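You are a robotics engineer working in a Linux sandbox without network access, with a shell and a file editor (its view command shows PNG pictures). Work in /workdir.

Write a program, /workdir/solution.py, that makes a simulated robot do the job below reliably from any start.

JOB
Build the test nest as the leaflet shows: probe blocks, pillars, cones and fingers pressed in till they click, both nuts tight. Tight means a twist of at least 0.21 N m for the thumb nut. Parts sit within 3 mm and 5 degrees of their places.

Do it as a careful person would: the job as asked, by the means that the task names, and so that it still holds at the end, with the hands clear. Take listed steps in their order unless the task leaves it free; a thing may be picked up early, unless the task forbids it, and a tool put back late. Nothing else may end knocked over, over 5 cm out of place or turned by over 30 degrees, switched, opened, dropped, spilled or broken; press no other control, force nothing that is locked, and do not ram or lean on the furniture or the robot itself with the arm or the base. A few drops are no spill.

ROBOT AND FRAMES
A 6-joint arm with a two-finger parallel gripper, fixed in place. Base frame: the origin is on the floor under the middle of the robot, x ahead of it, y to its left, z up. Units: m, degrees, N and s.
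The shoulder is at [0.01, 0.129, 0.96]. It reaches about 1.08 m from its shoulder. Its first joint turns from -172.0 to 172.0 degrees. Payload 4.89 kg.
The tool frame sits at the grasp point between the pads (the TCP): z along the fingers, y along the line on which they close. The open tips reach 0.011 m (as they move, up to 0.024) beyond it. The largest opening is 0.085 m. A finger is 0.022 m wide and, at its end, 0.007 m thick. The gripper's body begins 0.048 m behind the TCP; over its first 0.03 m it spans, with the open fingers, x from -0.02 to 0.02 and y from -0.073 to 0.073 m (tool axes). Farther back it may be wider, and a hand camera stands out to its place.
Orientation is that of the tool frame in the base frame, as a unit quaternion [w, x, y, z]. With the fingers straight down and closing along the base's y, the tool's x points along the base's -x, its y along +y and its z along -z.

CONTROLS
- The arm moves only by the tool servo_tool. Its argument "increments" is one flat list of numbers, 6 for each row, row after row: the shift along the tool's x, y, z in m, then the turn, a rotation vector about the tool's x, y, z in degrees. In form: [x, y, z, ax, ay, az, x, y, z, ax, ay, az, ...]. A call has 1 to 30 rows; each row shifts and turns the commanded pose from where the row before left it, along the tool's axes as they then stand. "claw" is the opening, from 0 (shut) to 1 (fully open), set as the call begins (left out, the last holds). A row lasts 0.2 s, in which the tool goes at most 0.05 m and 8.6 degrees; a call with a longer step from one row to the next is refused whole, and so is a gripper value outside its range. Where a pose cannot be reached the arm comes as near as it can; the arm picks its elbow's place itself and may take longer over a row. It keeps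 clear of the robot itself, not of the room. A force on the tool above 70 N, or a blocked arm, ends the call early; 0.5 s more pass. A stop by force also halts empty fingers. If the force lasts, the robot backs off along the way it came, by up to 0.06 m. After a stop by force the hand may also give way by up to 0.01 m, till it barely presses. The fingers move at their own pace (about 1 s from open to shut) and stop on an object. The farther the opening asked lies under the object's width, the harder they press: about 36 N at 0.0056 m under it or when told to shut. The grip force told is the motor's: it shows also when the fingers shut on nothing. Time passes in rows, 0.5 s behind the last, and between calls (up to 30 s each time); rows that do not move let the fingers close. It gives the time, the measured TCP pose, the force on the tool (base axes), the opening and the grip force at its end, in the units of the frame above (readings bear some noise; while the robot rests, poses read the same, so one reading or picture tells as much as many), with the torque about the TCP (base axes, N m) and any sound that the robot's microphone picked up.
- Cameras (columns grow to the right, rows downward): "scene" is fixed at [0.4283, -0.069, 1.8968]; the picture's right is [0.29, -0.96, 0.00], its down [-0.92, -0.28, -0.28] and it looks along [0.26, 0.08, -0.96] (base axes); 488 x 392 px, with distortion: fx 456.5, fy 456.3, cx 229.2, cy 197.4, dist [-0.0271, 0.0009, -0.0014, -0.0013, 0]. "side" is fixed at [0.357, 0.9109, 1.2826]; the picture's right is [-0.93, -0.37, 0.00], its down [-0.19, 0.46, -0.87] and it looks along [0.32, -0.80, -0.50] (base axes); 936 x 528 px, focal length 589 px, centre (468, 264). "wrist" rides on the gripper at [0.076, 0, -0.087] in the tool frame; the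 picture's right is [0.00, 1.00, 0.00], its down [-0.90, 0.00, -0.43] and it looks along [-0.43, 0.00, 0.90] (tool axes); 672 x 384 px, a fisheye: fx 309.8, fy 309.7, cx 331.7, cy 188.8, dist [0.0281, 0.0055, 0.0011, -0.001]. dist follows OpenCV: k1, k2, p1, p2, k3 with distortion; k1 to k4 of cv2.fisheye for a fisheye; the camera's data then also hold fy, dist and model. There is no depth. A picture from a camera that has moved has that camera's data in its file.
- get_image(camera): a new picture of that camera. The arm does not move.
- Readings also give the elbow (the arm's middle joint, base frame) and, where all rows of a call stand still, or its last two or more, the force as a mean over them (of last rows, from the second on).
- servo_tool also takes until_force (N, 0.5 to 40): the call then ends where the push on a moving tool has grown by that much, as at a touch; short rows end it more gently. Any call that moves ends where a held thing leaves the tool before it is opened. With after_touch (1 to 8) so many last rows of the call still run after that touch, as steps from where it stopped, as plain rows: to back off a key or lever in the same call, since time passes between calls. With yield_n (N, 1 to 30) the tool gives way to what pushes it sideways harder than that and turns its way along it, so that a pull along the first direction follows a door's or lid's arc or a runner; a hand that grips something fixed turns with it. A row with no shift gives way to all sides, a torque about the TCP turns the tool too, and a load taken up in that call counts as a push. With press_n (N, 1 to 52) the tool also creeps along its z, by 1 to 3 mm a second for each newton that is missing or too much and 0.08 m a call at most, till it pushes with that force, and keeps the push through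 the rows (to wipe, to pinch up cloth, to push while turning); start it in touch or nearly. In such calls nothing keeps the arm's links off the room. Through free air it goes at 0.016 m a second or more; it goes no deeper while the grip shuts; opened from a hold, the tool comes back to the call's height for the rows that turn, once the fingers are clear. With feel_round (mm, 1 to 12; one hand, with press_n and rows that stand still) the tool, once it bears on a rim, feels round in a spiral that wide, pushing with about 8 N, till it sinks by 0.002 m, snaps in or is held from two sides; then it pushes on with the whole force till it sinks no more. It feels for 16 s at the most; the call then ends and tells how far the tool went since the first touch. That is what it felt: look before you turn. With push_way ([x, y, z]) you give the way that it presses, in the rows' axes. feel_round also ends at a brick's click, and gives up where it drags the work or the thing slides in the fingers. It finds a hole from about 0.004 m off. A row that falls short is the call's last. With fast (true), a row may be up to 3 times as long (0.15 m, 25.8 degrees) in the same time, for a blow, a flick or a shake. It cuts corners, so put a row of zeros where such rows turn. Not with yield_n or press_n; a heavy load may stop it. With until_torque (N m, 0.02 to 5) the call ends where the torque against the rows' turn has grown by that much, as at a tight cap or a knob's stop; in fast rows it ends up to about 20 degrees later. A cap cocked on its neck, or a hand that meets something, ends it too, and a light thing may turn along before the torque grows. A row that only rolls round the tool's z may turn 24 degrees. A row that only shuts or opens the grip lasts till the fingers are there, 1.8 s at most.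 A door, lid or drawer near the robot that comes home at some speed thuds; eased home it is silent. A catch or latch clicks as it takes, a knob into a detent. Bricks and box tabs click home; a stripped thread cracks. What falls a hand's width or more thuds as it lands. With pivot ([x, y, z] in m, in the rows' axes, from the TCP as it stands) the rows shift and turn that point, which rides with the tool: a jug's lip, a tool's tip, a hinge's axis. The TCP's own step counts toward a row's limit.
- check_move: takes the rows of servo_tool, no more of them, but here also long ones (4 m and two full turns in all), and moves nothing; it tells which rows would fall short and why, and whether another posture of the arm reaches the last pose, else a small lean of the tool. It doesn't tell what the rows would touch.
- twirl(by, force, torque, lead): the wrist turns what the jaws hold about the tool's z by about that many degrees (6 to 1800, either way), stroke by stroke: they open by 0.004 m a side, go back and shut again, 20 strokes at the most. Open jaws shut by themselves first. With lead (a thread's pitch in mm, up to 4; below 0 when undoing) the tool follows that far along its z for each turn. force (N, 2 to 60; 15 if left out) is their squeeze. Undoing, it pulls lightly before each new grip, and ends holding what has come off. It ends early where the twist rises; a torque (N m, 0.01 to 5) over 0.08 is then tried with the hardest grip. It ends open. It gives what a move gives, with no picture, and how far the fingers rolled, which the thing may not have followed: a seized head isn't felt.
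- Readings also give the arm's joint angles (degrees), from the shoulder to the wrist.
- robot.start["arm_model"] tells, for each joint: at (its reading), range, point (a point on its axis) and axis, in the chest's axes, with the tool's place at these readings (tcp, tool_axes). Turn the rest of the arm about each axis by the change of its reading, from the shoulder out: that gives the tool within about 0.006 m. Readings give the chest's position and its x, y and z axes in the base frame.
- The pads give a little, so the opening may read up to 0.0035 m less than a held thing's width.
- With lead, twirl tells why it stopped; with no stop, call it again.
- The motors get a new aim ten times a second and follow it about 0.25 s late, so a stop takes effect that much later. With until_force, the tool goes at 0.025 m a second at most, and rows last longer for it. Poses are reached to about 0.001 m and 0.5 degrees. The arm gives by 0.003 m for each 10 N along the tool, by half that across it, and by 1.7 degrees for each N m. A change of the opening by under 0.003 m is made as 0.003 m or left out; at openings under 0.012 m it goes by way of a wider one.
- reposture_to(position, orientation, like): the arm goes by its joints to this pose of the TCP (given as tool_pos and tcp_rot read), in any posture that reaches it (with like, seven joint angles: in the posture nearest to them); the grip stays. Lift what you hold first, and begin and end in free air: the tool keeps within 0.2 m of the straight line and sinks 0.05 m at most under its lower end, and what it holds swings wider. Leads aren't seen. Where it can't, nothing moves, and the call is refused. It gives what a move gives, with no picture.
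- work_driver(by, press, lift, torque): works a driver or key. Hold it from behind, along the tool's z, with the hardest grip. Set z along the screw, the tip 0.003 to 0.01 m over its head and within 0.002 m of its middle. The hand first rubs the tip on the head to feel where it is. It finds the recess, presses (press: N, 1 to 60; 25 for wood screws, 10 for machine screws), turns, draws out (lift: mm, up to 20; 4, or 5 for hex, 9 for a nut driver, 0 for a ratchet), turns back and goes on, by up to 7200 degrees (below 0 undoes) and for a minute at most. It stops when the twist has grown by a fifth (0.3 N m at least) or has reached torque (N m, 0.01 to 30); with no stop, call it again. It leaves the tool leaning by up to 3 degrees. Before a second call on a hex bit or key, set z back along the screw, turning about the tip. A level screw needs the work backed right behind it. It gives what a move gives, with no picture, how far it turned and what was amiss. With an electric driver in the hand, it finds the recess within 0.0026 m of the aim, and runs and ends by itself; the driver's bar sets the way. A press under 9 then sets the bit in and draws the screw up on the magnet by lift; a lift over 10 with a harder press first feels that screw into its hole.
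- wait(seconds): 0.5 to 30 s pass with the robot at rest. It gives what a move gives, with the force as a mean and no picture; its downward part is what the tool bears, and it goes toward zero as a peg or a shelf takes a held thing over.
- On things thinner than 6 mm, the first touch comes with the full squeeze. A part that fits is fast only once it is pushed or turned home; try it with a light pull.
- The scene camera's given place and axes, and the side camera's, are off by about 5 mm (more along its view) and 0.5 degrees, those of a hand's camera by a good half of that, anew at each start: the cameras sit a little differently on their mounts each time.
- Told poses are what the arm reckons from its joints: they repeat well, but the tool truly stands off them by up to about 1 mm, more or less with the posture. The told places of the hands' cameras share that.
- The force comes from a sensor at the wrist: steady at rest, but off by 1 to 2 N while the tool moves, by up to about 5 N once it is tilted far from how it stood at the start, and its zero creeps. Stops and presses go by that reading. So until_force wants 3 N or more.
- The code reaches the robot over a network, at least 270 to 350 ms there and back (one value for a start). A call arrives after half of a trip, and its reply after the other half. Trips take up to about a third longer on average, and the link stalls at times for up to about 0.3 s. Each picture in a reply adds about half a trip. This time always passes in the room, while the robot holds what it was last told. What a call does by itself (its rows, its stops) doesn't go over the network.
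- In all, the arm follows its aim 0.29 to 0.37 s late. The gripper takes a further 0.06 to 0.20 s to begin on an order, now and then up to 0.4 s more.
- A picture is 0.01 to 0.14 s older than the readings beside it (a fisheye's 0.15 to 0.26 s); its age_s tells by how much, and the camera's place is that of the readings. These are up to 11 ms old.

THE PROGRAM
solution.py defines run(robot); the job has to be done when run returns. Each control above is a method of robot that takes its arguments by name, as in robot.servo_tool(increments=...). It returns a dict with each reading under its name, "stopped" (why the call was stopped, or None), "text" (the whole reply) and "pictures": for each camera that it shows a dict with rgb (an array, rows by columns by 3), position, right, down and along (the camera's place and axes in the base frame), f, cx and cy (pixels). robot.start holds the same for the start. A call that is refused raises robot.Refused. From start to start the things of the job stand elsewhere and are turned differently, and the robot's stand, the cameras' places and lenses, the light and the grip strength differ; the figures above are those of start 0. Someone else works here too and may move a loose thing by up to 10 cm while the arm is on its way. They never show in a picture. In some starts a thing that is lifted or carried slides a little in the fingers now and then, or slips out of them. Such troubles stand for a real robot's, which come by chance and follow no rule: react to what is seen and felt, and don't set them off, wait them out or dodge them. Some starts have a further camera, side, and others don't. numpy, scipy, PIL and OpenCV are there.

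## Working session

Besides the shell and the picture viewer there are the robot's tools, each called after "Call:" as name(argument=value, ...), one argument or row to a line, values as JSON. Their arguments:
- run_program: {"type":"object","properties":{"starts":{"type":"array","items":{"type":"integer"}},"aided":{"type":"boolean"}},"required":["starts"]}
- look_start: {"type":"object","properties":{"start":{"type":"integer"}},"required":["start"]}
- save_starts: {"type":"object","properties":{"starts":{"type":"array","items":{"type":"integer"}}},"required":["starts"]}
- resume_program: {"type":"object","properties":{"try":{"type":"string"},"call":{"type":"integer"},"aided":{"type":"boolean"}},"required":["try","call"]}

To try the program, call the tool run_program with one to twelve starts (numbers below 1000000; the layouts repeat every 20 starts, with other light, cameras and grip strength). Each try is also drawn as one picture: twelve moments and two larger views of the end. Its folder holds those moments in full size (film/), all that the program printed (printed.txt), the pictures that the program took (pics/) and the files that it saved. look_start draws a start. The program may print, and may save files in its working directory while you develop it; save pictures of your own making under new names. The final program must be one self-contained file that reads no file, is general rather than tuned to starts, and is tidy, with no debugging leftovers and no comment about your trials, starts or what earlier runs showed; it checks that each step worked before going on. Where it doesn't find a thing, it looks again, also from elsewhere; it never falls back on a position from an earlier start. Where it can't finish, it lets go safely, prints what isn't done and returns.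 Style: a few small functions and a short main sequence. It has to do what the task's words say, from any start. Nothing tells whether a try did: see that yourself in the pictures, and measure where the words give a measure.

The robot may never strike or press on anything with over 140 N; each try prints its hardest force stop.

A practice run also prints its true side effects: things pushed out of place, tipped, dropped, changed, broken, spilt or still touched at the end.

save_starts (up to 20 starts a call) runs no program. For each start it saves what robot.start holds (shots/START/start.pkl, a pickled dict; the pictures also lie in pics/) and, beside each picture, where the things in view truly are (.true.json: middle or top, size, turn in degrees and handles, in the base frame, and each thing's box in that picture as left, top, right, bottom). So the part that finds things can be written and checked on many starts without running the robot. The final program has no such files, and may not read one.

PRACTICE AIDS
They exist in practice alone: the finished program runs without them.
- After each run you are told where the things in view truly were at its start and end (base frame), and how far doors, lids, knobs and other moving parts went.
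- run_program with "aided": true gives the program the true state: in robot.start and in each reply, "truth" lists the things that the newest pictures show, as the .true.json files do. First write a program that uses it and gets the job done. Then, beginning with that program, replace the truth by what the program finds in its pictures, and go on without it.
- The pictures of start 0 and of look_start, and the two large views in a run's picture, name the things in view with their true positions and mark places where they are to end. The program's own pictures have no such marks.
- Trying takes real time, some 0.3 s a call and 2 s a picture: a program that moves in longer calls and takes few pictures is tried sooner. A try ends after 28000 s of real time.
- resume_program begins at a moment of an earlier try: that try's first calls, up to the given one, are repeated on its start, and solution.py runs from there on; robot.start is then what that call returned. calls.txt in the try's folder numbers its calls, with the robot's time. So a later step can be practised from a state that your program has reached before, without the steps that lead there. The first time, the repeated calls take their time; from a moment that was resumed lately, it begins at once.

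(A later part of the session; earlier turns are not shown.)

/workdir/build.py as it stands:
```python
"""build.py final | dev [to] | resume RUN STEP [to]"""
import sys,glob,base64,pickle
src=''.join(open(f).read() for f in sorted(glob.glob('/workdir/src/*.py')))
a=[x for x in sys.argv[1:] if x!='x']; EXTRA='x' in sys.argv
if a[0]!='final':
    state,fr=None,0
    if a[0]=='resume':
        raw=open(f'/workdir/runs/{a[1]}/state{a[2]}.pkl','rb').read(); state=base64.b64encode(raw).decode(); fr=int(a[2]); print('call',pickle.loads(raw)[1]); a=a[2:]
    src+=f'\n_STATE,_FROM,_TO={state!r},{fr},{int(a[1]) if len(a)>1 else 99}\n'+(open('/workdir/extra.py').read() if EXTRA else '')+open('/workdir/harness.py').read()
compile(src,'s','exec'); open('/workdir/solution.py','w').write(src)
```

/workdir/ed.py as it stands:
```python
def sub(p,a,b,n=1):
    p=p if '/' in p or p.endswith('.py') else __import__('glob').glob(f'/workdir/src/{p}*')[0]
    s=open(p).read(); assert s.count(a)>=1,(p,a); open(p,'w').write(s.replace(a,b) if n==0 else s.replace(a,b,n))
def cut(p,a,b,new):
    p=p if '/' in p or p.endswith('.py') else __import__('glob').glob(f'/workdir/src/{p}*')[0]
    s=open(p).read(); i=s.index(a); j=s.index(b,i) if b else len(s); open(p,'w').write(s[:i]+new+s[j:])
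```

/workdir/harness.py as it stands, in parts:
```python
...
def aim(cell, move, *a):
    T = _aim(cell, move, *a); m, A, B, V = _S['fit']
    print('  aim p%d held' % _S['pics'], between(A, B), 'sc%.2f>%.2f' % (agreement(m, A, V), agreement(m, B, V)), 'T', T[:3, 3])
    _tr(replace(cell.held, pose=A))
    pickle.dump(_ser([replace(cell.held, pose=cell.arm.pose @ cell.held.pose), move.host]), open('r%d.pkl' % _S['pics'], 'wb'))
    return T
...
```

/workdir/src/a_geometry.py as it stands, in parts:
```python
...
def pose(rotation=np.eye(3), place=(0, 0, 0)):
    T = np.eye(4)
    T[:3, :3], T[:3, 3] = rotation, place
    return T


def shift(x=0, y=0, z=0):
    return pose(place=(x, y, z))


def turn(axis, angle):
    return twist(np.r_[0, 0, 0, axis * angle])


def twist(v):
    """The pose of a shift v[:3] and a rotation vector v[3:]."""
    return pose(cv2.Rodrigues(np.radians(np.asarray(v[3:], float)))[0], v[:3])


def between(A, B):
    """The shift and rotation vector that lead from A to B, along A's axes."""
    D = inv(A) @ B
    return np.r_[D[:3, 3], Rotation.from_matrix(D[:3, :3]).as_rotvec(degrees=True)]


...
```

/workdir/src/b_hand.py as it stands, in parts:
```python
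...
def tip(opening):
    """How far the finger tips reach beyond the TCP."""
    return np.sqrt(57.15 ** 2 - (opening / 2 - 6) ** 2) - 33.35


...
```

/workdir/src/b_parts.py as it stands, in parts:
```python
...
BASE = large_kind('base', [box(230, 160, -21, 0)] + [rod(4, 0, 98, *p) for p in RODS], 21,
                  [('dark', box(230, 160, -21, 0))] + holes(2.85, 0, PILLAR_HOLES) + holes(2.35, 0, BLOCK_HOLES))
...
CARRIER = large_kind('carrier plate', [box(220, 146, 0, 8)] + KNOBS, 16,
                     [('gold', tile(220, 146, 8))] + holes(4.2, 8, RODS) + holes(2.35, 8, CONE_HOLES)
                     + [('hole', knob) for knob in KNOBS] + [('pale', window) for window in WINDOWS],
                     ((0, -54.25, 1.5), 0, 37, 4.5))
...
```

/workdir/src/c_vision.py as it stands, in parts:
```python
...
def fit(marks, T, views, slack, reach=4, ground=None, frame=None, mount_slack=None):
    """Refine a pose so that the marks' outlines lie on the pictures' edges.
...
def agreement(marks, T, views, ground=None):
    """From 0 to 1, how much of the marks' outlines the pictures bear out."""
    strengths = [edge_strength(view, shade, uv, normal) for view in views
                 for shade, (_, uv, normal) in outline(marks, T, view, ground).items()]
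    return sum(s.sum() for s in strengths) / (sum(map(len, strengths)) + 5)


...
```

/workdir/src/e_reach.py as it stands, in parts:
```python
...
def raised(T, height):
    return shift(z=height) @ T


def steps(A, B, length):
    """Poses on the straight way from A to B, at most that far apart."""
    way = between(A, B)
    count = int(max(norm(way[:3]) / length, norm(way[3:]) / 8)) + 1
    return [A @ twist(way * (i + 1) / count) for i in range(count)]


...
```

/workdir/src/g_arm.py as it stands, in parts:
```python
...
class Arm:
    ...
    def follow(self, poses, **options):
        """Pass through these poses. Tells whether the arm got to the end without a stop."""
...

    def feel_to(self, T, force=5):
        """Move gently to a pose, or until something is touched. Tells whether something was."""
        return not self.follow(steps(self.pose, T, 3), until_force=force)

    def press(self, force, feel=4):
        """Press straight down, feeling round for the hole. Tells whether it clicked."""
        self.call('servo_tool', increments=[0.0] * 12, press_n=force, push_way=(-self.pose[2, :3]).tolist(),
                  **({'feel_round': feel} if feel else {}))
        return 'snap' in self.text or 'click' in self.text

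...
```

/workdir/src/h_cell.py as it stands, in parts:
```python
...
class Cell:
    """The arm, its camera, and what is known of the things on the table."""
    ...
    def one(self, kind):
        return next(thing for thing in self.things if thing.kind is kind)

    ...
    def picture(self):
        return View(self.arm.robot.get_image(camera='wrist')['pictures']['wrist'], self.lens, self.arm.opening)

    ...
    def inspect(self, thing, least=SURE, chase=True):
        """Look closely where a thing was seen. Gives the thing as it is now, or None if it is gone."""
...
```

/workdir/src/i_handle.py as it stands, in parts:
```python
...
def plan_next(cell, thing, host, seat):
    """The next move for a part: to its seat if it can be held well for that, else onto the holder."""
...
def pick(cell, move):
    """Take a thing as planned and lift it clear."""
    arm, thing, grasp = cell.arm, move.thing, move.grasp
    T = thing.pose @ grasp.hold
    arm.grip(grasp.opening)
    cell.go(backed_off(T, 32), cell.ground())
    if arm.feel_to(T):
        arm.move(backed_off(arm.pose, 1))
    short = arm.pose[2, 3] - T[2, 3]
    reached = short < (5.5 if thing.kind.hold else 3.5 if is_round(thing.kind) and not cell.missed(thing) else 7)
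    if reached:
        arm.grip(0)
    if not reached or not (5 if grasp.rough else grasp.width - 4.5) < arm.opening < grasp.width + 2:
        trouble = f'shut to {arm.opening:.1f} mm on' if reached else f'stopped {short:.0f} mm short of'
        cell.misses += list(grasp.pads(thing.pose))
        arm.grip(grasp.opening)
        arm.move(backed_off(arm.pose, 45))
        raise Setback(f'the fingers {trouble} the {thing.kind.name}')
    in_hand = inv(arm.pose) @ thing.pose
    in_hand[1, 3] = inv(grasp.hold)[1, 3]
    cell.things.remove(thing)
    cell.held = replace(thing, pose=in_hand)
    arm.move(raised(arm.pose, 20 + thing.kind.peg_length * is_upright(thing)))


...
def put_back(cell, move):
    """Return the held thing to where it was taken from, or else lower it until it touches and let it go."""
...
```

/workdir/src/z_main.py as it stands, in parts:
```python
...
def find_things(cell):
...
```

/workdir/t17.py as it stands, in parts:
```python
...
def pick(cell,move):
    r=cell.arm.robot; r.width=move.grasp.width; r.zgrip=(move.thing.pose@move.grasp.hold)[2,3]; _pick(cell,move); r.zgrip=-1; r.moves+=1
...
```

View /workdir/v/a.jpg

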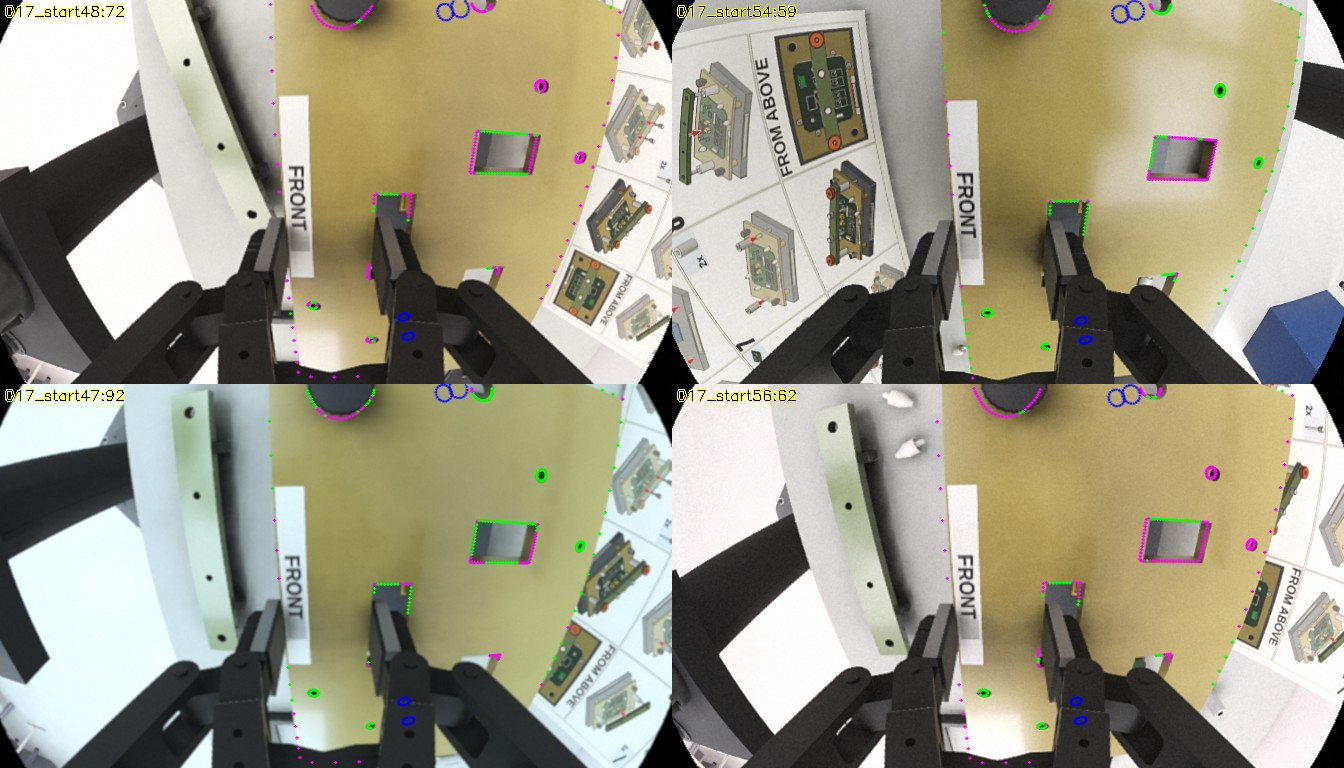

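```bash
cd /workdir; python - <<'EOF'
from ed import *
sub('i_',"""    in_hand = inv(arm.pose) @ thing.pose
    in_hand[1, 3] = inv(grasp.hold)[1, 3]
    cell.things.remove(thing)
    cell.held = replace(thing, pose=in_hand)
""","""    cell.things.remove(thing)
    cell.held = replace(thing, pose=inv(grasp.hold @ twist(between(T, arm.pose) * (1, 0, 1, 0, 1, 0))))
""")
sub('g_','''    def feel_to(self, T, force=5):
        """Move gently to a pose, or until something is touched. Tells whether something was."""
        return not self.follow(steps(self.pose, T, 3), until_force=force)''','''    def feel_to(self, T, force=5, pace=3):
        """Move gently to a pose, or until something is touched. Tells whether something was."""
        return not self.follow(steps(self.pose, T, pace), until_force=force)''')
EOF
cat > extra.py <<'EOF'

def _err(T, arm):
    d = between(T, arm.pose); return '(%.1f %.1f %.1f|%.2f %.2f %.2f)' % (d[0], d[1], -d[2], *d[3:])
def _see(cell):
    arm, held = cell.arm, cell.held
    v, T = cell.picture(), arm.pose @ held.pose
    s = T
    for r in (8, 4): s = fit(held.marks, s, [v], (2, 1, 2, 2, 2, 0.5), r, frame=arm.pose @ shift(z=tip(arm.opening) - 5))
    F = arm.pose @ shift(z=tip(arm.opening) - 5); d = between(F, s @ inv(T) @ F)
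    return 'see[%.1f %.1f %.1f|%.1f %.1f %.1f]%.2f' % (*d, agreement(held.marks, s, [v]))
def run(robot):
    cell = Cell(robot); arm = cell.arm
    find_things(cell)
    for cycle in range(4):
        thing = cell.inspect(cell.one(CARRIER))
        move = plan_next(cell, thing, BASE, shift(z=25))
        pick(cell, move)
        s = 'X%d pickerr%s ' % (cycle, _err(thing.pose @ move.grasp.hold, arm).split('|')[1])
        T = aim(cell, move); s += _see(cell)
        for i in range(3):
            arm.move(raised(T, 76.5)); s += ' ' + _err(T, arm)
        print(s)
        if cycle == 1:
            for name, D in [('x', lambda a: shift(a)), ('y', lambda a: shift(0, a)), ('yaw', lambda a: turn(Z, a * 0.5))]:
                s = 'X scan ' + name
                for a in (-1.8, -1.2, -0.6, 0.6, 1.2, 1.8):
                    G = move.host.pose @ move.goal @ D(a) @ inv(cell.held.pose)
                    arm.move(raised(G, 76.5)); arm.feel_to(raised(G, 68), 3, 0.6)
                    s += ' %.1f:%.0f' % (a, arm.pose[2, 3] - T[2, 3])
                    arm.move(raised(arm.pose, 76.5 - arm.pose[2, 3] + T[2, 3]))
                print(s, _see(cell))
            arm.move(raised(T, 76.5))
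        U, s = T, 'X  low'
        for i in range(6):
            stop = arm.feel_to(raised(U, 6), 3.5, 0.8); h = arm.pose[2, 3] - T[2, 3]
            s += ' f' + _err(T, arm)
            if not stop or h < 8: break
            s += _see(cell)
            if h > 50:
                arm.press(5, 2); s += ' P' + _err(T, arm) + _see(cell)
                U = raised(arm.pose, T[2, 3] - arm.pose[2, 3])
        print(s, _see(cell))
        for i in range(3):
            if not arm.feel_to(raised(U, 85), 8): break
            print('X  up stop', _err(T, arm))
        else: return
        put_back(cell, move)
EOF
python build.py dev x
```

```text
(no output)
```

Call:
run_program(
  starts=[41,46,48,49,54,55,56,57],
)

```text
start 41: the program ran to its end; ended at 190 s after 91 calls; force stops 0; side effects: nest carrier is still touched; picture: runs/018_start41/film.png
truly, at the start (base frame, m): nest base middle [0.645, 0.11, 0.8], turned 92.0 degrees; carrier plate middle [0.542, -0.202, 0.771], turned -73.0 degrees; reference board middle [0.715, -0.105, 0.764], turned -90.0 degrees; spacer sleeve middle [0.819, -0.232, 0.76], turned -13.0 degrees; spacer sleeve middle [0.769, 0.048, 0.76], turned -58.0 degrees; press bar middle [0.495, 0.125, 0.762], turned -94.0 degrees; red probe block middle [0.532, 0.602, 0.75], turned 168.0 degrees; blue probe block middle [0.447, 0.332, 0.749], turned 15.0 degrees; yellow probe block middle [0.727, 0.577, 0.752], turned -120.0 degrees; support pillar middle [0.809, 0.428, 0.747], turned 37.0 degrees; support pillar middle [0.529, 0.286, 0.747], turned -11.0 degrees; support pillar middle [0.455, 0.294, 0.747], turned 80.0 degrees; support pillar middle [0.459, 0.392, 0.747], turned 43.0 degrees; guide cone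 middle [0.454, 0.488, 0.746], turned -154.0 degrees; guide cone middle [0.474, 0.568, 0.746], turned -38.0 degrees; guide cone middle [0.791, 0.571, 0.746], turned -89.0 degrees
truly, at the end (base frame, m): nest base middle [0.645, 0.11, 0.8], turned 92.0 degrees; carrier plate middle [0.644, 0.109, 0.842], turned 92.0 degrees; reference board middle [0.715, -0.105, 0.764], turned -90.0 degrees; spacer sleeve middle [0.819, -0.232, 0.76], turned -13.0 degrees; spacer sleeve middle [0.769, 0.048, 0.76], turned -58.0 degrees; press bar middle [0.495, 0.125, 0.762], turned -94.0 degrees; red probe block middle [0.532, 0.602, 0.75], turned 168.0 degrees; blue probe block middle [0.447, 0.332, 0.749], turned 15.0 degrees; yellow probe block middle [0.727, 0.577, 0.752], turned -120.0 degrees; support pillar middle [0.809, 0.428, 0.747], turned 37.0 degrees; support pillar middle [0.529, 0.286, 0.747], turned -11.0 degrees; support pillar middle [0.455, 0.294, 0.747], turned 80.0 degrees; support pillar middle [0.459, 0.392, 0.747], turned 43.0 degrees; guide cone middle [0.454, 0.488, 0.746], turned -154.0 degrees; guide cone middle [0.474, 0.568, 0.746], turned -38.0 degrees; guide cone middle [0.791, 0.571, 0.746], turned -89.0 degrees
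step -1 end

start 46: the program ran to its end; ended at 581 s after 298 calls; force stops 0; side effects: nest carrier is still touched; picture: runs/018_start46/film.png
truly, at the start (base frame, m): nest base middle [0.681, 0.105, 0.8], turned -86.0 degrees; carrier plate middle [0.537, -0.222, 0.771], turned -94.0 degrees; reference board middle [0.709, -0.184, 0.766], turned 95.0 degrees; spacer sleeve middle [0.607, -0.047, 0.76], turned -130.0 degrees; spacer sleeve middle [0.732, -0.071, 0.76], turned 151.0 degrees; press bar middle [0.484, 0.088, 0.762], turned -85.0 degrees; red probe block middle [0.82, 0.305, 0.75], turned -39.0 degrees; blue probe block middle [0.542, 0.518, 0.749], turned 78.0 degrees; yellow probe block middle [0.676, 0.553, 0.752], turned -55.0 degrees; support pillar middle [0.45, 0.446, 0.747], turned -138.0 degrees; support pillar middle [0.766, 0.34, 0.747], turned -99.0 degrees; support pillar middle [0.486, 0.51, 0.747], turned 143.0 degrees; support pillar middle [0.544, 0.048, 0.747], turned 19.0 degrees; guide cone middle [0.82, 0.403, 0.746], turned 131.0 degrees; guide cone middle [0.609, 0.518, 0.746], turned 113.0 degrees; guide cone middle [0.45, 0.405, 0.746], turned 167.0 degrees
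truly, at the end (base frame, m): nest base middle [0.68, 0.106, 0.8], turned -88.0 degrees; carrier plate middle [0.68, 0.105, 0.814], turned -88.0 degrees; reference board middle [0.709, -0.184, 0.766], turned 95.0 degrees; spacer sleeve middle [0.607, -0.047, 0.76], turned -130.0 degrees; spacer sleeve middle [0.732, -0.071, 0.76], turned 151.0 degrees; press bar middle [0.484, 0.088, 0.762], turned -85.0 degrees; red probe block middle [0.82, 0.305, 0.75], turned -39.0 degrees; blue probe block middle [0.542, 0.518, 0.749], turned 78.0 degrees; yellow probe block middle [0.676, 0.553, 0.752], turned -55.0 degrees; support pillar middle [0.45, 0.446, 0.747], turned -138.0 degrees; support pillar middle [0.766, 0.34, 0.747], turned -99.0 degrees; support pillar middle [0.486, 0.51, 0.747], turned 143.0 degrees; support pillar middle [0.544, 0.048, 0.747], turned 19.0 degrees; guide cone middle [0.82, 0.403, 0.746], turned 131.0 degrees; guide cone middle [0.609, 0.518, 0.746], turned 113.0 degrees; guide cone middle [0.45, 0.405, 0.746], turned 167.0 degrees
step -1 end

start 48: the program ran to its end; ended at 183 s after 91 calls; force stops 0; side effects: nest carrier is still touched; picture: runs/018_start48/film.png
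truly, at the start (base frame, m): nest base middle [0.589, 0.123, 0.8], turned -93.0 degrees; carrier plate middle [0.5, -0.13, 0.771], turned -90.0 degrees; reference board middle [0.661, -0.122, 0.764], turned -84.0 degrees; spacer sleeve middle [0.542, -0.353, 0.76], turned 3.0 degrees; spacer sleeve middle [0.65, -0.238, 0.76], turned -71.0 degrees; press bar middle [0.442, 0.17, 0.762], turned -75.0 degrees; red probe block middle [0.4, 0.455, 0.75], turned -48.0 degrees; blue probe block middle [0.584, 0.574, 0.749], turned -142.0 degrees; yellow probe block middle [0.787, 0.37, 0.752], turned 47.0 degrees; support pillar middle [0.397, 0.346, 0.747], turned -121.0 degrees; support pillar middle [0.438, 0.581, 0.747], turned 166.0 degrees; support pillar middle [0.762, 0.398, 0.747], turned -38.0 degrees; support pillar middle [0.703, 0.279, 0.747], turned -63.0 degrees; guide cone middle [0.508, 0.555, 0.746], turned 6.0 degrees; guide cone middle [0.448, 0.537, 0.746], turned 19.0 degrees; guide cone middle [0.732, 0.121, 0.746], turned 41.0 degrees
truly, at the end (base frame, m): nest base middle [0.589, 0.123, 0.8], turned -93.0 degrees; carrier plate middle [0.588, 0.12, 0.863], turned -93.0 degrees; reference board middle [0.661, -0.122, 0.764], turned -84.0 degrees; spacer sleeve middle [0.542, -0.353, 0.76], turned 3.0 degrees; spacer sleeve middle [0.65, -0.238, 0.76], turned -71.0 degrees; press bar middle [0.442, 0.17, 0.762], turned -75.0 degrees; red probe block middle [0.4, 0.455, 0.75], turned -48.0 degrees; blue probe block middle [0.584, 0.574, 0.749], turned -142.0 degrees; yellow probe block middle [0.787, 0.37, 0.752], turned 47.0 degrees; support pillar middle [0.397, 0.346, 0.747], turned -121.0 degrees; support pillar middle [0.438, 0.581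, 0.747], turned 166.0 degrees; support pillar middle [0.762, 0.398, 0.747], turned -38.0 degrees; support pillar middle [0.703, 0.279, 0.747], turned -63.0 degrees; guide cone middle [0.508, 0.555, 0.746], turned 6.0 degrees; guide cone middle [0.448, 0.537, 0.746], turned 19.0 degrees; guide cone middle [0.732, 0.121, 0.746], turned 41.0 degrees
step -1 end

start 49: the program ran to its end; ended at 524 s after 227 calls; force stops 0; side effects: none; picture: runs/018_start49/film.png
truly, at the start (base frame, m): nest base middle [0.781, -0.052, 0.8], turned -88.0 degrees; carrier plate middle [0.627, -0.34, 0.771], turned -92.0 degrees; reference board middle [0.785, -0.27, 0.764], turned -90.0 degrees; spacer sleeve middle [0.69, -0.484, 0.76], turned 151.0 degrees; spacer sleeve middle [0.929, -0.444, 0.76], turned -176.0 degrees; press bar middle [0.546, 0.008, 0.758], turned -94.0 degrees; red probe block middle [0.765, 0.441, 0.75], turned -147.0 degrees; blue probe block middle [0.619, 0.111, 0.749], turned 6.0 degrees; yellow probe block middle [0.657, -0.01, 0.752], turned -124.0 degrees; support pillar middle [0.531, 0.218, 0.747], turned 74.0 degrees; support pillar middle [0.619, 0.39, 0.747], turned 106.0 degrees; support pillar middle [0.837, 0.381, 0.747], turned -60.0 degrees; support pillar middle [0.61, -0.14, 0.747], turned -124.0 degrees; guide cone middle [0.86, 0.241, 0.746], turned -50.0 degrees; guide cone middle [0.69, 0.416, 0.746], turned 133.0 degrees; guide cone middle [0.7, 0.096, 0.746], turned -167.0 degrees
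truly, at the end (base frame, m): nest base middle [0.781, -0.052, 0.8], turned -88.0 degrees; carrier plate middle [0.631, -0.341, 0.771], turned -93.0 degrees; reference board middle [0.785, -0.27, 0.764], turned -90.0 degrees; spacer sleeve middle [0.69, -0.484, 0.76], turned 151.0 degrees; spacer sleeve middle [0.929, -0.444, 0.76], turned -176.0 degrees; press bar middle [0.546, 0.008, 0.758], turned -94.0 degrees; red probe block middle [0.765, 0.441, 0.75], turned -147.0 degrees; blue probe block middle [0.619, 0.111, 0.749], turned 6.0 degrees; yellow probe block middle [0.657, -0.01, 0.752], turned -124.0 degrees; support pillar middle [0.531, 0.218, 0.747], turned 74.0 degrees; support pillar middle [0.619, 0.39, 0.747], turned 106.0 degrees; support pillar middle [0.837, 0.381, 0.747], turned -60.0 degrees; support pillar middle [0.61, -0.14, 0.747], turned -124.0 degrees; guide cone middle [0.86, 0.241, 0.746], turned -50.0 degrees; guide cone middle [0.69, 0.416, 0.746], turned 133.0 degrees; guide cone middle [0.7, 0.096, 0.746], turned -167.0 degrees
step -1 end

start 54: the program ran to its end; ended at 464 s after 212 calls; force stops 0; side effects: nest carrier is still touched; picture: runs/018_start54/film.png
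truly, at the start (base frame, m): nest base middle [0.778, 0.047, 0.8], turned 89.0 degrees; carrier plate middle [0.629, -0.224, 0.771], turned -86.0 degrees; reference board middle [0.792, -0.199, 0.763], turned 178.0 degrees; spacer sleeve middle [0.66, -0.369, 0.76], turned 31.0 degrees; spacer sleeve middle [0.923, -0.274, 0.76], turned 93.0 degrees; press bar middle [0.636, 0.053, 0.762], turned -99.0 degrees; red probe block middle [0.55, 0.218, 0.75], turned 61.0 degrees; blue probe block middle [0.541, 0.134, 0.749], turned -36.0 degrees; yellow probe block middle [0.735, 0.29, 0.767], turned -90.0 degrees; support pillar middle [0.564, 0.47, 0.747], turned 27.0 degrees; support pillar middle [0.648, 0.535, 0.747], turned 135.0 degrees; support pillar middle [0.762, 0.226, 0.747], turned -79.0 degrees; support pillar middle [0.891, 0.179, 0.747], turned -63.0 degrees; guide cone middle [0.548, 0.37, 0.746], turned -64.0 degrees; guide cone middle [0.621, 0.189, 0.746], turned 179.0 degrees; guide cone middle [0.68, 0.201, 0.746], turned 70.0 degrees
truly, at the end (base frame, m): nest base middle [0.778, 0.047, 0.8], turned 89.0 degrees; carrier plate middle [0.777, 0.048, 0.813], turned 89.0 degrees; reference board middle [0.792, -0.199, 0.763], turned 178.0 degrees; spacer sleeve middle [0.66, -0.369, 0.76], turned 31.0 degrees; spacer sleeve middle [0.923, -0.274, 0.76], turned 93.0 degrees; press bar middle [0.636, 0.053, 0.762], turned -99.0 degrees; red probe block middle [0.55, 0.218, 0.75], turned 61.0 degrees; blue probe block middle [0.541, 0.134, 0.749], turned -36.0 degrees; yellow probe block middle [0.735, 0.29, 0.767], turned -90.0 degrees; support pillar middle [0.564, 0.47, 0.747], turned 27.0 degrees; support pillar middle [0.648, 0.535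, 0.747], turned 135.0 degrees; support pillar middle [0.762, 0.226, 0.747], turned -79.0 degrees; support pillar middle [0.891, 0.179, 0.747], turned -63.0 degrees; guide cone middle [0.548, 0.37, 0.746], turned -64.0 degrees; guide cone middle [0.621, 0.189, 0.746], turned 179.0 degrees; guide cone middle [0.68, 0.201, 0.746], turned 70.0 degrees
step -1 end

start 55: the program ran to its end; ended at 191 s after 90 calls; force stops 0; side effects: nest carrier is still touched; picture: runs/018_start55/film.png
truly, at the start (base frame, m): nest base middle [0.655, 0.08, 0.8], turned -90.0 degrees; carrier plate middle [0.509, -0.332, 0.769], turned 101.0 degrees; reference board middle [0.693, -0.138, 0.764], turned -37.0 degrees; spacer sleeve middle [0.869, -0.16, 0.76], turned 0.0 degrees; spacer sleeve middle [0.819, -0.37, 0.76], turned -42.0 degrees; press bar middle [0.443, 0.113, 0.746], turned -93.0 degrees; red probe block middle [0.429, 0.35, 0.75], turned 162.0 degrees; blue probe block middle [0.787, 0.248, 0.749], turned 13.0 degrees; yellow probe block middle [0.773, 0.417, 0.752], turned -112.0 degrees; support pillar middle [0.504, 0.227, 0.747], turned 49.0 degrees; support pillar middle [0.581, 0.222, 0.747], turned 101.0 degrees; support pillar middle [0.787, 0.38, 0.747], turned 141.0 degrees; support pillar middle [0.552, 0.488, 0.747], turned 23.0 degrees; guide cone middle [0.468, 0.5, 0.746], turned 77.0 degrees; guide cone middle [0.786, 0.19, 0.746], turned 134.0 degrees; guide cone middle [0.442, 0.402, 0.746], turned -167.0 degrees
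truly, at the end (base frame, m): nest base middle [0.655, 0.08, 0.8], turned -90.0 degrees; carrier plate middle [0.655, 0.079, 0.829], turned -90.0 degrees; reference board middle [0.693, -0.138, 0.764], turned -37.0 degrees; spacer sleeve middle [0.869, -0.16, 0.76], turned 0.0 degrees; spacer sleeve middle [0.819, -0.37, 0.76], turned -42.0 degrees; press bar middle [0.443, 0.113, 0.746], turned -93.0 degrees; red probe block middle [0.429, 0.35, 0.75], turned 162.0 degrees; blue probe block middle [0.787, 0.248, 0.749], turned 13.0 degrees; yellow probe block middle [0.773, 0.417, 0.752], turned -112.0 degrees; support pillar middle [0.504, 0.227, 0.747], turned 49.0 degrees; support pillar middle [0.581, 0.222, 0.747], turned 101.0 degrees; support pillar middle [0.787, 0.38, 0.747], turned 141.0 degrees; support pillar middle [0.552, 0.488, 0.747], turned 23.0 degrees; guide cone middle [0.468, 0.5, 0.746], turned 77.0 degrees; guide cone middle [0.786, 0.19, 0.746], turned 134.0 degrees; guide cone middle [0.442, 0.402, 0.746], turned -167.0 degrees
step -1 end

start 56: the program ran to its end; ended at 494 s after 238 calls; force stops 0; side effects: none; picture: runs/018_start56/film.png
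truly, at the start (base frame, m): nest base middle [0.67, 0.119, 0.8], turned -96.0 degrees; carrier plate middle [0.508, -0.167, 0.771], turned -93.0 degrees; reference board middle [0.708, -0.09, 0.764], turned -85.0 degrees; spacer sleeve middle [0.863, -0.187, 0.76], turned -75.0 degrees; spacer sleeve middle [0.885, -0.137, 0.76], turned -148.0 degrees; press bar middle [0.5, 0.13, 0.762], turned -90.0 degrees; red probe block middle [0.601, 0.582, 0.75], turned -8.0 degrees; blue probe block middle [0.493, 0.566, 0.749], turned -108.0 degrees; yellow probe block middle [0.77, 0.298, 0.752], turned 11.0 degrees; support pillar middle [0.789, 0.492, 0.747], turned -96.0 degrees; support pillar middle [0.555, 0.578, 0.747], turned 43.0 degrees; support pillar middle [0.442, 0.121, 0.747], turned 122.0 degrees; support pillar middle [0.43, 0.366, 0.747], turned -84.0 degrees; guide cone middle [0.552, 0.2, 0.746], turned -161.0 degrees; guide cone middle [0.548, 0.24, 0.746], turned -30.0 degrees; guide cone middle [0.811, 0.497, 0.746], turned 42.0 degrees
truly, at the end (base frame, m): nest base middle [0.669, 0.119, 0.8], turned -96.0 degrees; carrier plate middle [0.515, -0.169, 0.771], turned -93.0 degrees; reference board middle [0.708, -0.09, 0.764], turned -85.0 degrees; spacer sleeve middle [0.863, -0.187, 0.76], turned -75.0 degrees; spacer sleeve middle [0.885, -0.137, 0.76], turned -148.0 degrees; press bar middle [0.5, 0.13, 0.762], turned -90.0 degrees; red probe block middle [0.601, 0.582, 0.75], turned -8.0 degrees; blue probe block middle [0.493, 0.566, 0.749], turned -108.0 degrees; yellow probe block middle [0.77, 0.298, 0.752], turned 11.0 degrees; support pillar middle [0.789, 0.492, 0.747], turned -96.0 degrees; support pillar middle [0.555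, 0.578, 0.747], turned 43.0 degrees; support pillar middle [0.442, 0.121, 0.747], turned 122.0 degrees; support pillar middle [0.43, 0.366, 0.747], turned -84.0 degrees; guide cone middle [0.552, 0.2, 0.746], turned -161.0 degrees; guide cone middle [0.548, 0.24, 0.746], turned -30.0 degrees; guide cone middle [0.811, 0.497, 0.746], turned 42.0 degrees
step -1 end

start 57: the program ran to its end; ended at 447 s after 213 calls; force stops 0; side effects: nest carrier is still touched; picture: runs/018_start57/film.png
truly, at the start (base frame, m): nest base middle [0.778, 0.006, 0.8], turned -92.0 degrees; carrier plate middle [0.65, -0.26, 0.771], turned -88.0 degrees; reference board middle [0.868, -0.208, 0.764], turned -66.0 degrees; spacer sleeve middle [0.779, -0.366, 0.76], turned -88.0 degrees; spacer sleeve middle [0.991, -0.29, 0.76], turned -48.0 degrees; press bar middle [0.646, 0.006, 0.762], turned -83.0 degrees; red probe block middle [0.925, 0.153, 0.75], turned 170.0 degrees; blue probe block middle [0.677, 0.488, 0.749], turned 110.0 degrees; yellow probe block middle [0.915, 0.019, 0.752], turned -127.0 degrees; support pillar middle [0.745, 0.179, 0.747], turned -118.0 degrees; support pillar middle [0.587, 0.17, 0.747], turned -94.0 degrees; support pillar middle [0.901, 0.229, 0.747], turned -139.0 degrees; support pillar middle [0.655, 0.189, 0.747], turned 176.0 degrees; guide cone middle [0.685, 0.158, 0.746], turned 50.0 degrees; guide cone middle [0.966, 0.341, 0.746], turned -121.0 degrees; guide cone middle [0.584, 0.005, 0.746], turned -43.0 degrees
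truly, at the end (base frame, m): nest base middle [0.778, 0.006, 0.8], turned -92.0 degrees; carrier plate middle [0.779, 0.007, 0.841], turned -92.0 degrees; reference board middle [0.868, -0.208, 0.764], turned -66.0 degrees; spacer sleeve middle [0.779, -0.366, 0.76], turned -88.0 degrees; spacer sleeve middle [0.991, -0.29, 0.76], turned -48.0 degrees; press bar middle [0.646, 0.006, 0.762], turned -83.0 degrees; red probe block middle [0.925, 0.153, 0.75], turned 170.0 degrees; blue probe block middle [0.677, 0.488, 0.749], turned 110.0 degrees; yellow probe block middle [0.915, 0.019, 0.752], turned -127.0 degrees; support pillar middle [0.745, 0.179, 0.747], turned -118.0 degrees; support pillar middle [0.587, 0.17, 0.747], turned -94.0 degrees; support pillar middle [0.901, 0.229, 0.747], turned -139.0 degrees; support pillar middle [0.655, 0.189, 0.747], turned 176.0 degrees; guide cone middle [0.685, 0.158, 0.746], turned 50.0 degrees; guide cone middle [0.966, 0.341, 0.746], turned -121.0 degrees; guide cone middle [0.584, 0.005, 0.746], turned -43.0 degrees
step -1 end
```

```bash
cd /workdir; for s in 41 46 48 49 54 55 56 57; do echo == $s; grep "^X" runs/018_start$s/out.txt | sed 's/-0\.0\b/0/g; s/\b0\././g; s/-0\./-./g' | sed -E 's/^(X[0-9].*\]\.[0-9]+) \(.*\) \(.*\) (\(.*\))$/\1 \2/' | cut -c1-520; done
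```

```text
== 41
X0 pickerr0.40 .31 .09) see[-1.9 1.5 -.7|.2 -.2 .0].67 (.6 .4 77.0|-.01 .11 -.03)
X  low f(.7 -.2 71.6|-.09 .19 -.19)see[-1.7 1.3 -.5|.3 -.2 .2].67 P(1.2 -1.1 54.3|-1.22 .01 .30)see[-1.9 1.0 -.6|.2 -.1 .1].64 f(1.3 -1.5 54.3|-1.06 .01 .30)see[-2.0 1.4 -.2|-.1 -.1 .1].65 P(3.3 -.5 41.0|1.40 -5.54 -.51)see[-2.0 1.2 .0|-.1 .7 .3].69 f(3.2 -.6 40.8|1.31 -5.46 -.51)see[-2.0 1.2 .1|-.2 .7 .3].69 f(3.2 -.6 40.6|1.15 -5.46 -.51)see[-1.8 1.5 -.1|-.1 .7 .3].69 f(3.2 -.6 40.6|1.15 -5.46 -.51)see[-1.9 1.5 .1|-.1 .7 .3].69 f(3.2 -.6 40.5|1.15 -5.46 -.51)see[-1.8 1.4 0|-.1 .8 .3].69 see[-1.8 1.4 0|0 .8 .3].69
X  up stop (3.4 -.4 42.7|1.47 -5.29 -.35)
X  up stop (3.4 -.7 43.6|1.71 -5.20 -.11)
X  up stop (3.6 -.2 44.3|2.04 -5.52 -.35)
== 46
X0 pickerr0.50 .12 -.21) see[-1.0 1.1 -.2|-.5 .2 .3].71 (.8 .2 76.1|-.16 -.30 -.04)
X  low f(.8 .1 72.0|-.16 -.30 -.04)see[-.9 1.4 .0|-.6 .2 .3].73 P(1.5 -2.0 59.8|1.07 -3.67 .05)see[-.9 1.1 .1|-.9 1.2 .1].70 f(1.6 -2.0 59.0|.98 -3.27 .04)see[-1.2 1.2 0|-.9 1.1 .1].70 P(3.4 -.9 41.7|2.22 -6.80 .04)see[-.7 1.0 .1|-1.0 1.6 .2].71 f(3.4 -.9 41.6|2.06 -6.81 .04)see[-.9 .9 0|-.9 1.7 .1].72 f(3.4 -1.0 41.5|2.14 -6.72 .04)see[-.9 1.1 .0|-1.1 1.6 .1].71 f(3.4 -1.0 41.5|2.14 -6.72 .04)see[-.8 1.1 .1|-1.1 1.6 .1].72 f(3.4 -1.0 41.4|2.14 -6.72 .04)see[-.9 1.1 .1|-1.1 1.6 .1].72 see[-.9 1.1 .1|-1.1 1.6 .2].72
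X  up stop (3.3 -.9 44.2|2.21 -6.63 .13)
X  up stop (3.4 -1.2 51.6|2.46 -6.71 .13)
X1 pickerr0.60 -.09 .30) see[-.4 1.2 -.7|.2 0 .1].71 (-.1 -.5 76.4|.00 .16 .37)
X scan x -1.8:72 -1.2:72 -.6:72 .6:72 1.2:72 1.8:72 see[-1.0 1.3 -.5|-.1 -.2 0].72
X scan y -1.8:68 -1.2:69 -.6:72 .6:72 1.2:72 1.8:72 see[-.8 1.0 -.3|-.1 -.2 .1].72
X scan yaw -1.8:72 -1.2:72 -.6:72 .6:72 1.2:71 1.8:72 see[-.8 1.4 -.2|-.1 -.2 .0].71
X  low f(-.5 .8 72.0|-.24 .07 .04)see[-.6 1.1 -.5|.0 -.2 .1].72 P(.4 -2.8 21.0|-3.05 1.93 .21)see[-1.1 1.1 -.1|-.1 -.3 .2].71 f(.3 -2.5 17.8|-2.81 2.02 .37)see[-.9 1.0 -.1|-.1 -.3 0].71 f(.3 -2.8 16.2|-3.21 1.76 .37)see[-.7 1.2 -.1|.0 -.2 0].72 f(.3 -2.8 16.0|-3.29 1.84 .37)see[-.6 1.3 -.2|0 -.2 -.1].72 f(.3 -2.7 15.7|-3.13 1.85 .37)see[-.7 1.0 -.3|.0 -.2 0].71 f(.4 -2.7 15.3|-3.13 1.85 .37)see[-.9 1.2 -.4|-.2 -.2 0].72 see[-.9 1.2 -.4|-.2 -.2 0].73
X2 pickerr0.26 .40 -.03) see[-.1 1.2 -.8|-.3 -.1 .3].70 (.3 -.3 76.2|-.01 -.07 .04)
X  low f(.2 .2 71.3|-.17 -.24 .13)see[-.4 1.0 -.4|-.6 -.3 .2].74 P(1.0 -1.4 24.4|-.63 4.29 1.66)see[-1.1 1.1 .1|-.2 -1.3 0].72 f(1.0 -1.6 22.8|-.70 4.04 1.82)see[-.9 1.2 -.7|-.2 -1.1 -.2].72 f(.6 -1.7 6.0|-.79 4.12 1.82) see[-.7 1.2 -.1|-.2 -1.3 -.3].73
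X3 pickerr0.41 .23 .24) see[-.4 1.4 -.6|.1 -.1 .1].70 (.2 -.4 76.2|-.00 -.16 .04)
X  low f(.2 .5 71.0|-.24 -.57 .12)see[-.8 1.2 -.1|-.2 -.2 -.1].73 P(-.1 -.9 22.7|2.01 5.66 1.42)see[-.7 1.6 -.5|-.1 -1.5 .1].72 f(-.2 -1.0 22.2|2.01 5.66 1.42)see[-.7 1.5 -.3|-.1 -1.5 -.1].72 f(-.2 -.7 17.4|2.10 5.42 1.42)see[-.4 1.3 -.8|.0 -1.5 .1].73 f(-.2 -.4 14.3|2.26 5.58 1.42)see[-.6 1.2 -.6|-.2 -1.4 .1].74 f(-.3 -.9 13.2|1.93 5.57 1.42)see[-.4 1.4 -.4|-.1 -1.4 .1].73 f(-.3 -.9 13.0|2.01 5.66 1.42)see[-.4 1.3 -.5|-.1 -1.5 .1].74 see[-.4 1.4 -.4|-.1 -1.5 .1].74
X  up stop (0 -1.4 13.7|2.25 5.75 1.67)
X  up stop (-.2 -1.7 14.6|2.74 5.76 1.59)
X  up stop (-.2 -1.9 14.7|2.33 5.67 1.75)
== 48
X0 pickerr0.36 .15 .22) see[0 1.2 -.9|.3 .0 .0].68 (-.6 -.1 76.1|-.07 .26 .38)
X  low f(-.6 -.4 71.0|-.23 .42 .38)see[-.1 1.5 -.8|.1 0 .1].72 P(-.6 -1.5 60.7|-3.31 3.34 .78)see[-.1 1.3 -.7|0 1.7 .1].71 f(-.6 -1.4 60.4|-3.40 3.26 .70)see[-.4 1.2 -.4|-.1 1.9 .2].71 P(-1.4 -4.0 49.4|-8.30 4.94 .95)see[-.5 1.2 -.7|-.2 3.0 0].74 f(-1.4 -4.0 49.4|-8.38 5.02 .94)see[-.5 1.1 -.7|-.1 2.9 -.1].74 f(-1.4 -4.1 49.4|-8.39 5.02 .87)see[-.6 1.2 -.6|-.1 2.9 .0].75 f(-1.4 -4.1 49.3|-8.39 5.02 .87)see[-.6 1.2 -.7|-.1 2.9 0].75 f(-1.4 -4.1 49.3|-8.39 5.02 .87)see[-.6 1.2 -.7|-.1 2.9 0].75 see[-.6 1.2 -.7|-.1 2.
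X  up stop (-1.9 -4.1 53.6|-7.91 4.52 .62)
X  up stop (-1.8 -4.2 54.9|-7.82 4.76 .95)
X  up stop (-1.8 -4.1 55.7|-7.74 4.68 .95)
== 49
X0 pickerr0.32 -.01 .03) see[-.4 .2 -.6|0 -.1 0].71 (0 .1 76.3|.00 .00 .13)
X  low f(-.2 -.8 5.4|.00 .00 .13) see[-.8 0 -.9|-.1 -.3 -.1].73
X1 pickerr0.09 .24 -.26) see[-.3 .0 -.8|-.3 -.1 .3].72 (-.5 -.2 76.5|.16 .33 .29)
X scan x -1.8:71 -1.2:71 -.6:71 .6:70 1.2:71 1.8:71 see[-.4 .2 -.6|-.3 -.1 .4].74
X scan y -1.8:72 -1.2:68 -.6:68 .6:70 1.2:72 1.8:72 see[.0 0 -.3|-.3 .1 .4].73
X scan yaw -1.8:71 -1.2:71 -.6:71 .6:68 1.2:69 1.8:72 see[-.5 .4 -.3|-.4 0 .3].74
X  low f(.3 -.3 71.0|-.08 -.24 .13)see[-.1 .4 -.4|-.3 0 .3].75 P(-.1 -1.3 -4.9|-3.83 1.50 -.12)see[-.3 .1 .0|-.2 .3 .2].71 f(-.3 -1.4 -3.1|-3.91 2.07 -.12) see[-.5 .1 -.1|-.3 .1 .3].71
X2 pickerr0.40 -.09 .23) see[-.2 .0 -.6|.1 0 .0].70 (.3 1.3 76.1|.17 -.24 -.20)
X  low f(.3 .5 70.3|.08 -.16 -.36)see[-.1 0 -.3|.6 -1.3 .3].71 P(.2 -.3 -6.2|-.16 -.25 -.20)see[-.2 .0 .1|.5 -1.4 0].69 f(.2 -.6 5.7|-.16 -.25 -.20) see[-.4 .3 -.3|.5 -1.5 .0].67
X3 pickerr0.17 .16 .03) see[-.3 .1 .1|.2 0 .2].70 (.2 .7 76.8|.24 -.09 .13)
X  low f(.0 -.2 54.4|-.16 -.01 .13)see[-.4 .3 -.9|-.1 -.1 .1].63 P(.0 .0 -24.8|-.24 -.25 .05)see[-.6 -.1 -.3|.1 -.1 .1].74 f(-.2 -.5 6.1|-.24 -.25 .05) see[-.5 .2 -.2|.0 -.1 .1].71
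== 54
X0 pickerr0.01 -.02 -.18) see[.1 -.3 -.4|-.1 .0 .1].59 (.1 -.5 75.7|-.25 -.22 -.30)
X  low f(-.4 -.1 71.2|-.32 .02 -.30)see[.6 -.6 -.3|-.2 .0 .1].62 P(.3 1.9 5.7|.05 -3.14 -.05)see[.5 -.6 -.2|-.1 .1 .2].67 f(.3 1.8 5.8|.05 -3.14 .03) see[.5 -.5 -.1|-.1 .1 .1].66
X  up stop (.1 1.4 72.2|.05 -2.98 -.14)
X1 pickerr0.40 .09 .08) see[.1 -.6 -.3|-.2 -.2 .0].60 (.1 -.1 76.6|.24 -.09 -.14)
X scan x -1.8:72 -1.2:72 -.6:71 .6:71 1.2:71 1.8:72 see[0 -1.0 -.1|-.1 -.2 .1].61
X scan y -1.8:72 -1.2:72 -.6:72 .6:67 1.2:68 1.8:67 see[-.1 -.5 -.3|-.1 -.2 .1].60
X scan yaw -1.8:71 -1.2:68 -.6:72 .6:72 1.2:72 1.8:73 see[-.1 -.6 .1|.0 -.3 0].62
X  low f(-.5 .5 70.4|-.16 -.00 .03)see[.0 -.5 -.2|.2 -.2 .0].61 P(-.5 1.6 -9.5|-.34 -1.30 -.14)see[.1 -.7 -.2|-.1 -.3 .1].70 f(-.2 1.0 6.8|-.50 -1.46 -.30) see[.1 -.4 0|-.1 -.2 .1].66
X2 pickerr0.49 -.15 -.01) see[0 -1.1 .1|-.3 -.1 0].61 (.5 .3 76.8|.17 .40 -.14)
X  low f(-.1 .6 55.3|-.00 .07 -.14)see[.0 -.8 .1|-.3 -.3 .1].61 P(-1.7 1.4 11.0|.62 4.69 .11)see[-.1 -.6 -.2|0 -.4 .1].68 f(-1.7 1.4 11.0|.78 4.52 .11)see[.1 -.6 .1|-.3 -.3 .1].68 f(-1.7 1.4 10.9|.70 4.61 .11)see[.0 -.6 .1|-.2 -.4 .1].68 f(-1.7 1.4 10.9|.70 4.61 .11)see[.0 -.7 .1|-.2 -.3 .1].68 f(-1.7 1.4 10.8|.70 4.61 .11)see[.0 -.6 .1|-.2 -.3 .1].69 f(-1.7 1.4 10.8|.70 4.61 .11)see[.0 -.7 .1|-.2 -.3 .1].68 see[0 -.7 .2|-.4 -.3 .1].68
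X  up stop (-1.9 1.5 14.0|.86 4.60 -.05)
X  up stop (-2.3 1.6 16.8|1.10 4.52 -.05)
X  up stop (-2.5 1.8 17.9|1.27 4.68 -.13)
== 55
X0 pickerr0.49 .13 .25) see[-2.0 1.0 -.7|.6 .1 -.2].66 (-.2 -.1 76.8|-.41 .09 .21)
X  low f(-.2 -.1 72.3|-.49 .01 .21)see[-2.0 .8 -.9|.5 .0 -.3].69 P(.8 -1.2 27.2|-1.14 4.38 .61)see[-2.0 .8 -.9|.5 -.2 -.3].67 f(.8 -1.1 27.4|-.89 4.30 .61)see[-1.8 .8 -.8|.5 -.1 -.3].66 f(.8 -1.2 27.2|-1.06 4.30 .61)see[-1.6 .8 -.8|.6 -.1 -.2].67 f(.8 -1.2 27.1|-1.06 4.30 .61)see[-1.7 .8 -.8|.6 -.1 -.2].67 f(.8 -1.1 26.9|-1.06 4.30 .61)see[-1.9 .8 -.9|.5 -.1 -.2].66 f(.8 -1.3 25.9|-.89 4.30 .45)see[-1.8 .9 -.8|.4 -.2 -.1].67 see[-1.8 .9 -.8|.5 -.2 -.1].67
X  up stop (.8 -1.4 26.7|-.41 4.47 .45)
X  up stop (.8 -1.5 26.8|-.57 4.47 .45)
X  up stop (.9 -1.8 27.0|-1.06 4.46 .45)
== 56
X0 pickerr0.81 .14 .32) see[-.2 1.6 -.8|-.6 .0 .2].66 (.4 -.2 77.4|.24 -.24 .10)
X  low f(.8 .5 71.6|-.00 -.15 .10)see[-.4 1.7 -.6|-.6 .0 .1].68 P(.5 -1.4 8.6|1.93 -2.27 -.06)see[-.2 1.5 -.3|-.8 .0 .2].71 f(.6 -1.7 6.3|1.99 -2.68 .10) see[-.1 1.8 -.4|-.7 .1 .1].71
X1 pickerr0.25 .24 -.20) see[.1 1.5 -.6|-.5 -.1 .2].66 (.6 0 76.4|-.14 .26 -.06)
X scan x -1.8:72 -1.2:72 -.6:72 .6:72 1.2:73 1.8:72 see[-.2 1.6 -.4|-.6 -.2 .2].69
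X scan y -1.8:68 -1.2:71 -.6:71 .6:72 1.2:72 1.8:72 see[0 1.4 -.5|-.5 -.2 .3].69
X scan yaw -1.8:72 -1.2:71 -.6:72 .6:72 1.2:71 1.8:72 see[.3 1.5 -.2|-.5 -.1 .3].68
X  low f(.3 .0 71.4|-.64 -.04 -.31)see[.3 1.6 -.6|-.2 -.2 .3].69 P(-1.9 -1.6 13.2|1.85 4.38 -.06)see[.0 1.6 -.5|-.5 -.3 .2].69 f(-1.7 -1.7 12.2|1.85 4.38 -.06)see[-.3 1.9 -.5|-.5 -.2 .2].69 f(-1.8 -1.6 11.9|1.93 4.46 -.06)see[-.2 1.8 -.4|-.5 -.3 .2].70 f(-1.9 -2.0 6.3|1.85 4.38 -.06) see[.1 2.0 -.4|-.5 -.2 .2].71
X  up stop (-2.0 -1.5 7.3|2.01 4.37 -.06)
X2 pickerr0.32 -.33 .10) see[-.4 1.8 1.0|3.8 -.2 .1].68 (.0 -.8 75.3|.39 -.10 .10)
X  low f(.4 -.8 73.5|.24 .23 .10)see[-.3 1.6 1.0|3.8 -.4 .1].69 P(-.2 -4.2 15.7|-6.65 2.03 .13)see[-.6 1.9 1.4|3.7 -.4 .1].68 f(0 -4.6 6.4|-6.83 1.87 .05) see[-.8 1.7 1.3|3.6 -.4 .1].68
X3 pickerr0.33 .32 .13) see[-.1 1.7 -.6|-.5 -.2 .0].67 (.9 0 76.1|-.16 -.22 -.06)
X  low f(.6 -.6 71.7|-.08 -.15 -.06)see[-.4 1.9 -.2|-.6 -.2 .0].70 P(.4 -1.7 6.1|1.28 1.09 .27)see[-.2 1.5 -.3|-.6 -.3 .1].70 f(.4 -1.7 6.1|1.37 1.16 .27) see[-.2 1.6 -.2|-.7 -.3 .1].70
X  up stop (.7 -2.0 38.7|1.28 1.09 .27)
== 57
X0 pickerr0.36 -.05 -.08) see[.3 1.6 .3|-.4 -.2 0].65 (-.1 -.4 76.4|.16 -.11 .12)
X  low f(-.5 .3 72.4|.16 .05 .04)see[.4 1.0 .2|-.5 -.1 .0].68 P(-.4 -.8 55.8|.61 -1.58 -.13)see[.0 1.2 -.5|-.1 1.6 .1].74 f(-.3 -.8 55.8|.45 -1.57 -.13)see[-.1 1.0 -.4|.0 1.5 .1].73 P(.6 -1.3 -18.2|.61 -1.74 -.04)see[.2 1.1 .1|-.1 1.6 .1].81 f(1.1 -.7 5.9|.61 -1.74 .03) see[.2 1.2 -.1|0 1.6 .0].77
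X1 pickerr0.29 -.00 -.16) see[-.1 .9 -.5|-.1 -.2 .1].65 (.1 -.8 76.2|-.08 .25 -.13)
X scan x -1.8:72 -1.2:72 -.6:72 .6:70 1.2:72 1.8:72 see[-.1 1.2 -.5|.0 0 -.1].68
X scan y -1.8:67 -1.2:68 -.6:72 .6:72 1.2:72 1.8:72 see[-.1 1.1 -.4|.0 .0 .0].67
X scan yaw -1.8:71 -1.2:71 -.6:72 .6:72 1.2:72 1.8:72 see[-.2 1.0 -.3|.0 0 -.1].67
X  low f(-.6 -.9 70.4|-.25 -.39 .04)see[.1 1.2 -.3|.1 .1 -.1].68 P(.9 -1.0 -9.8|-.17 -.31 .04)see[-.4 1.3 -.8|.2 .3 0].77 f(.9 -1.0 6.5|-.25 -.23 .04) see[-.3 1.3 -.6|.2 .1 0].74
X2 pickerr0.15 .37 .12) see[.1 1.2 -.2|-.4 -.1 -.1].66 (1.1 .3 77.2|-.23 .20 -.13)
X  low f(1.1 -.4 71.5|-.65 -.20 -.13)see[.2 1.4 -.2|-.4 .0 0].68 P(.6 -1.2 55.7|.61 1.96 .52)see[.1 1.3 -.3|-.3 -2.0 -.2].71 f(.6 -1.1 55.9|.69 2.04 .52)see[.1 .9 -.4|-.3 -2.1 -.2].71 P(1.4 -.8 41.8|2.12 -3.42 .12)see[.2 .9 -.2|-.6 -1.4 -.2].73 f(1.4 -.8 41.7|1.96 -3.41 .12)see[.2 .8 -.2|-.4 -1.4 -.2].72 f(1.4 -.9 41.5|2.04 -3.34 .12)see[.1 .9 -.3|-.6 -1.5 -.1].73 f(1.4 -.8 41.7|2.20 -3.34 .12)see[.2 1.0 -.1|-.5 -1.4 -.1].73 f(1.4 -.8 41.6|2.20 -3.34 .12)see[.2 1.0 0|-.5 -1.4 -.1].73 see[.2 1.1 0|-.5 -1.3 -.1].73
X  up stop (1.6 -.8 42.6|2.77 -3.27 .28)
X  up stop (1.7 -.8 43.6|2.53 -3.02 .28)
X  up stop (1.7 -.9 44.1|2.37 -3.02 .28)
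```

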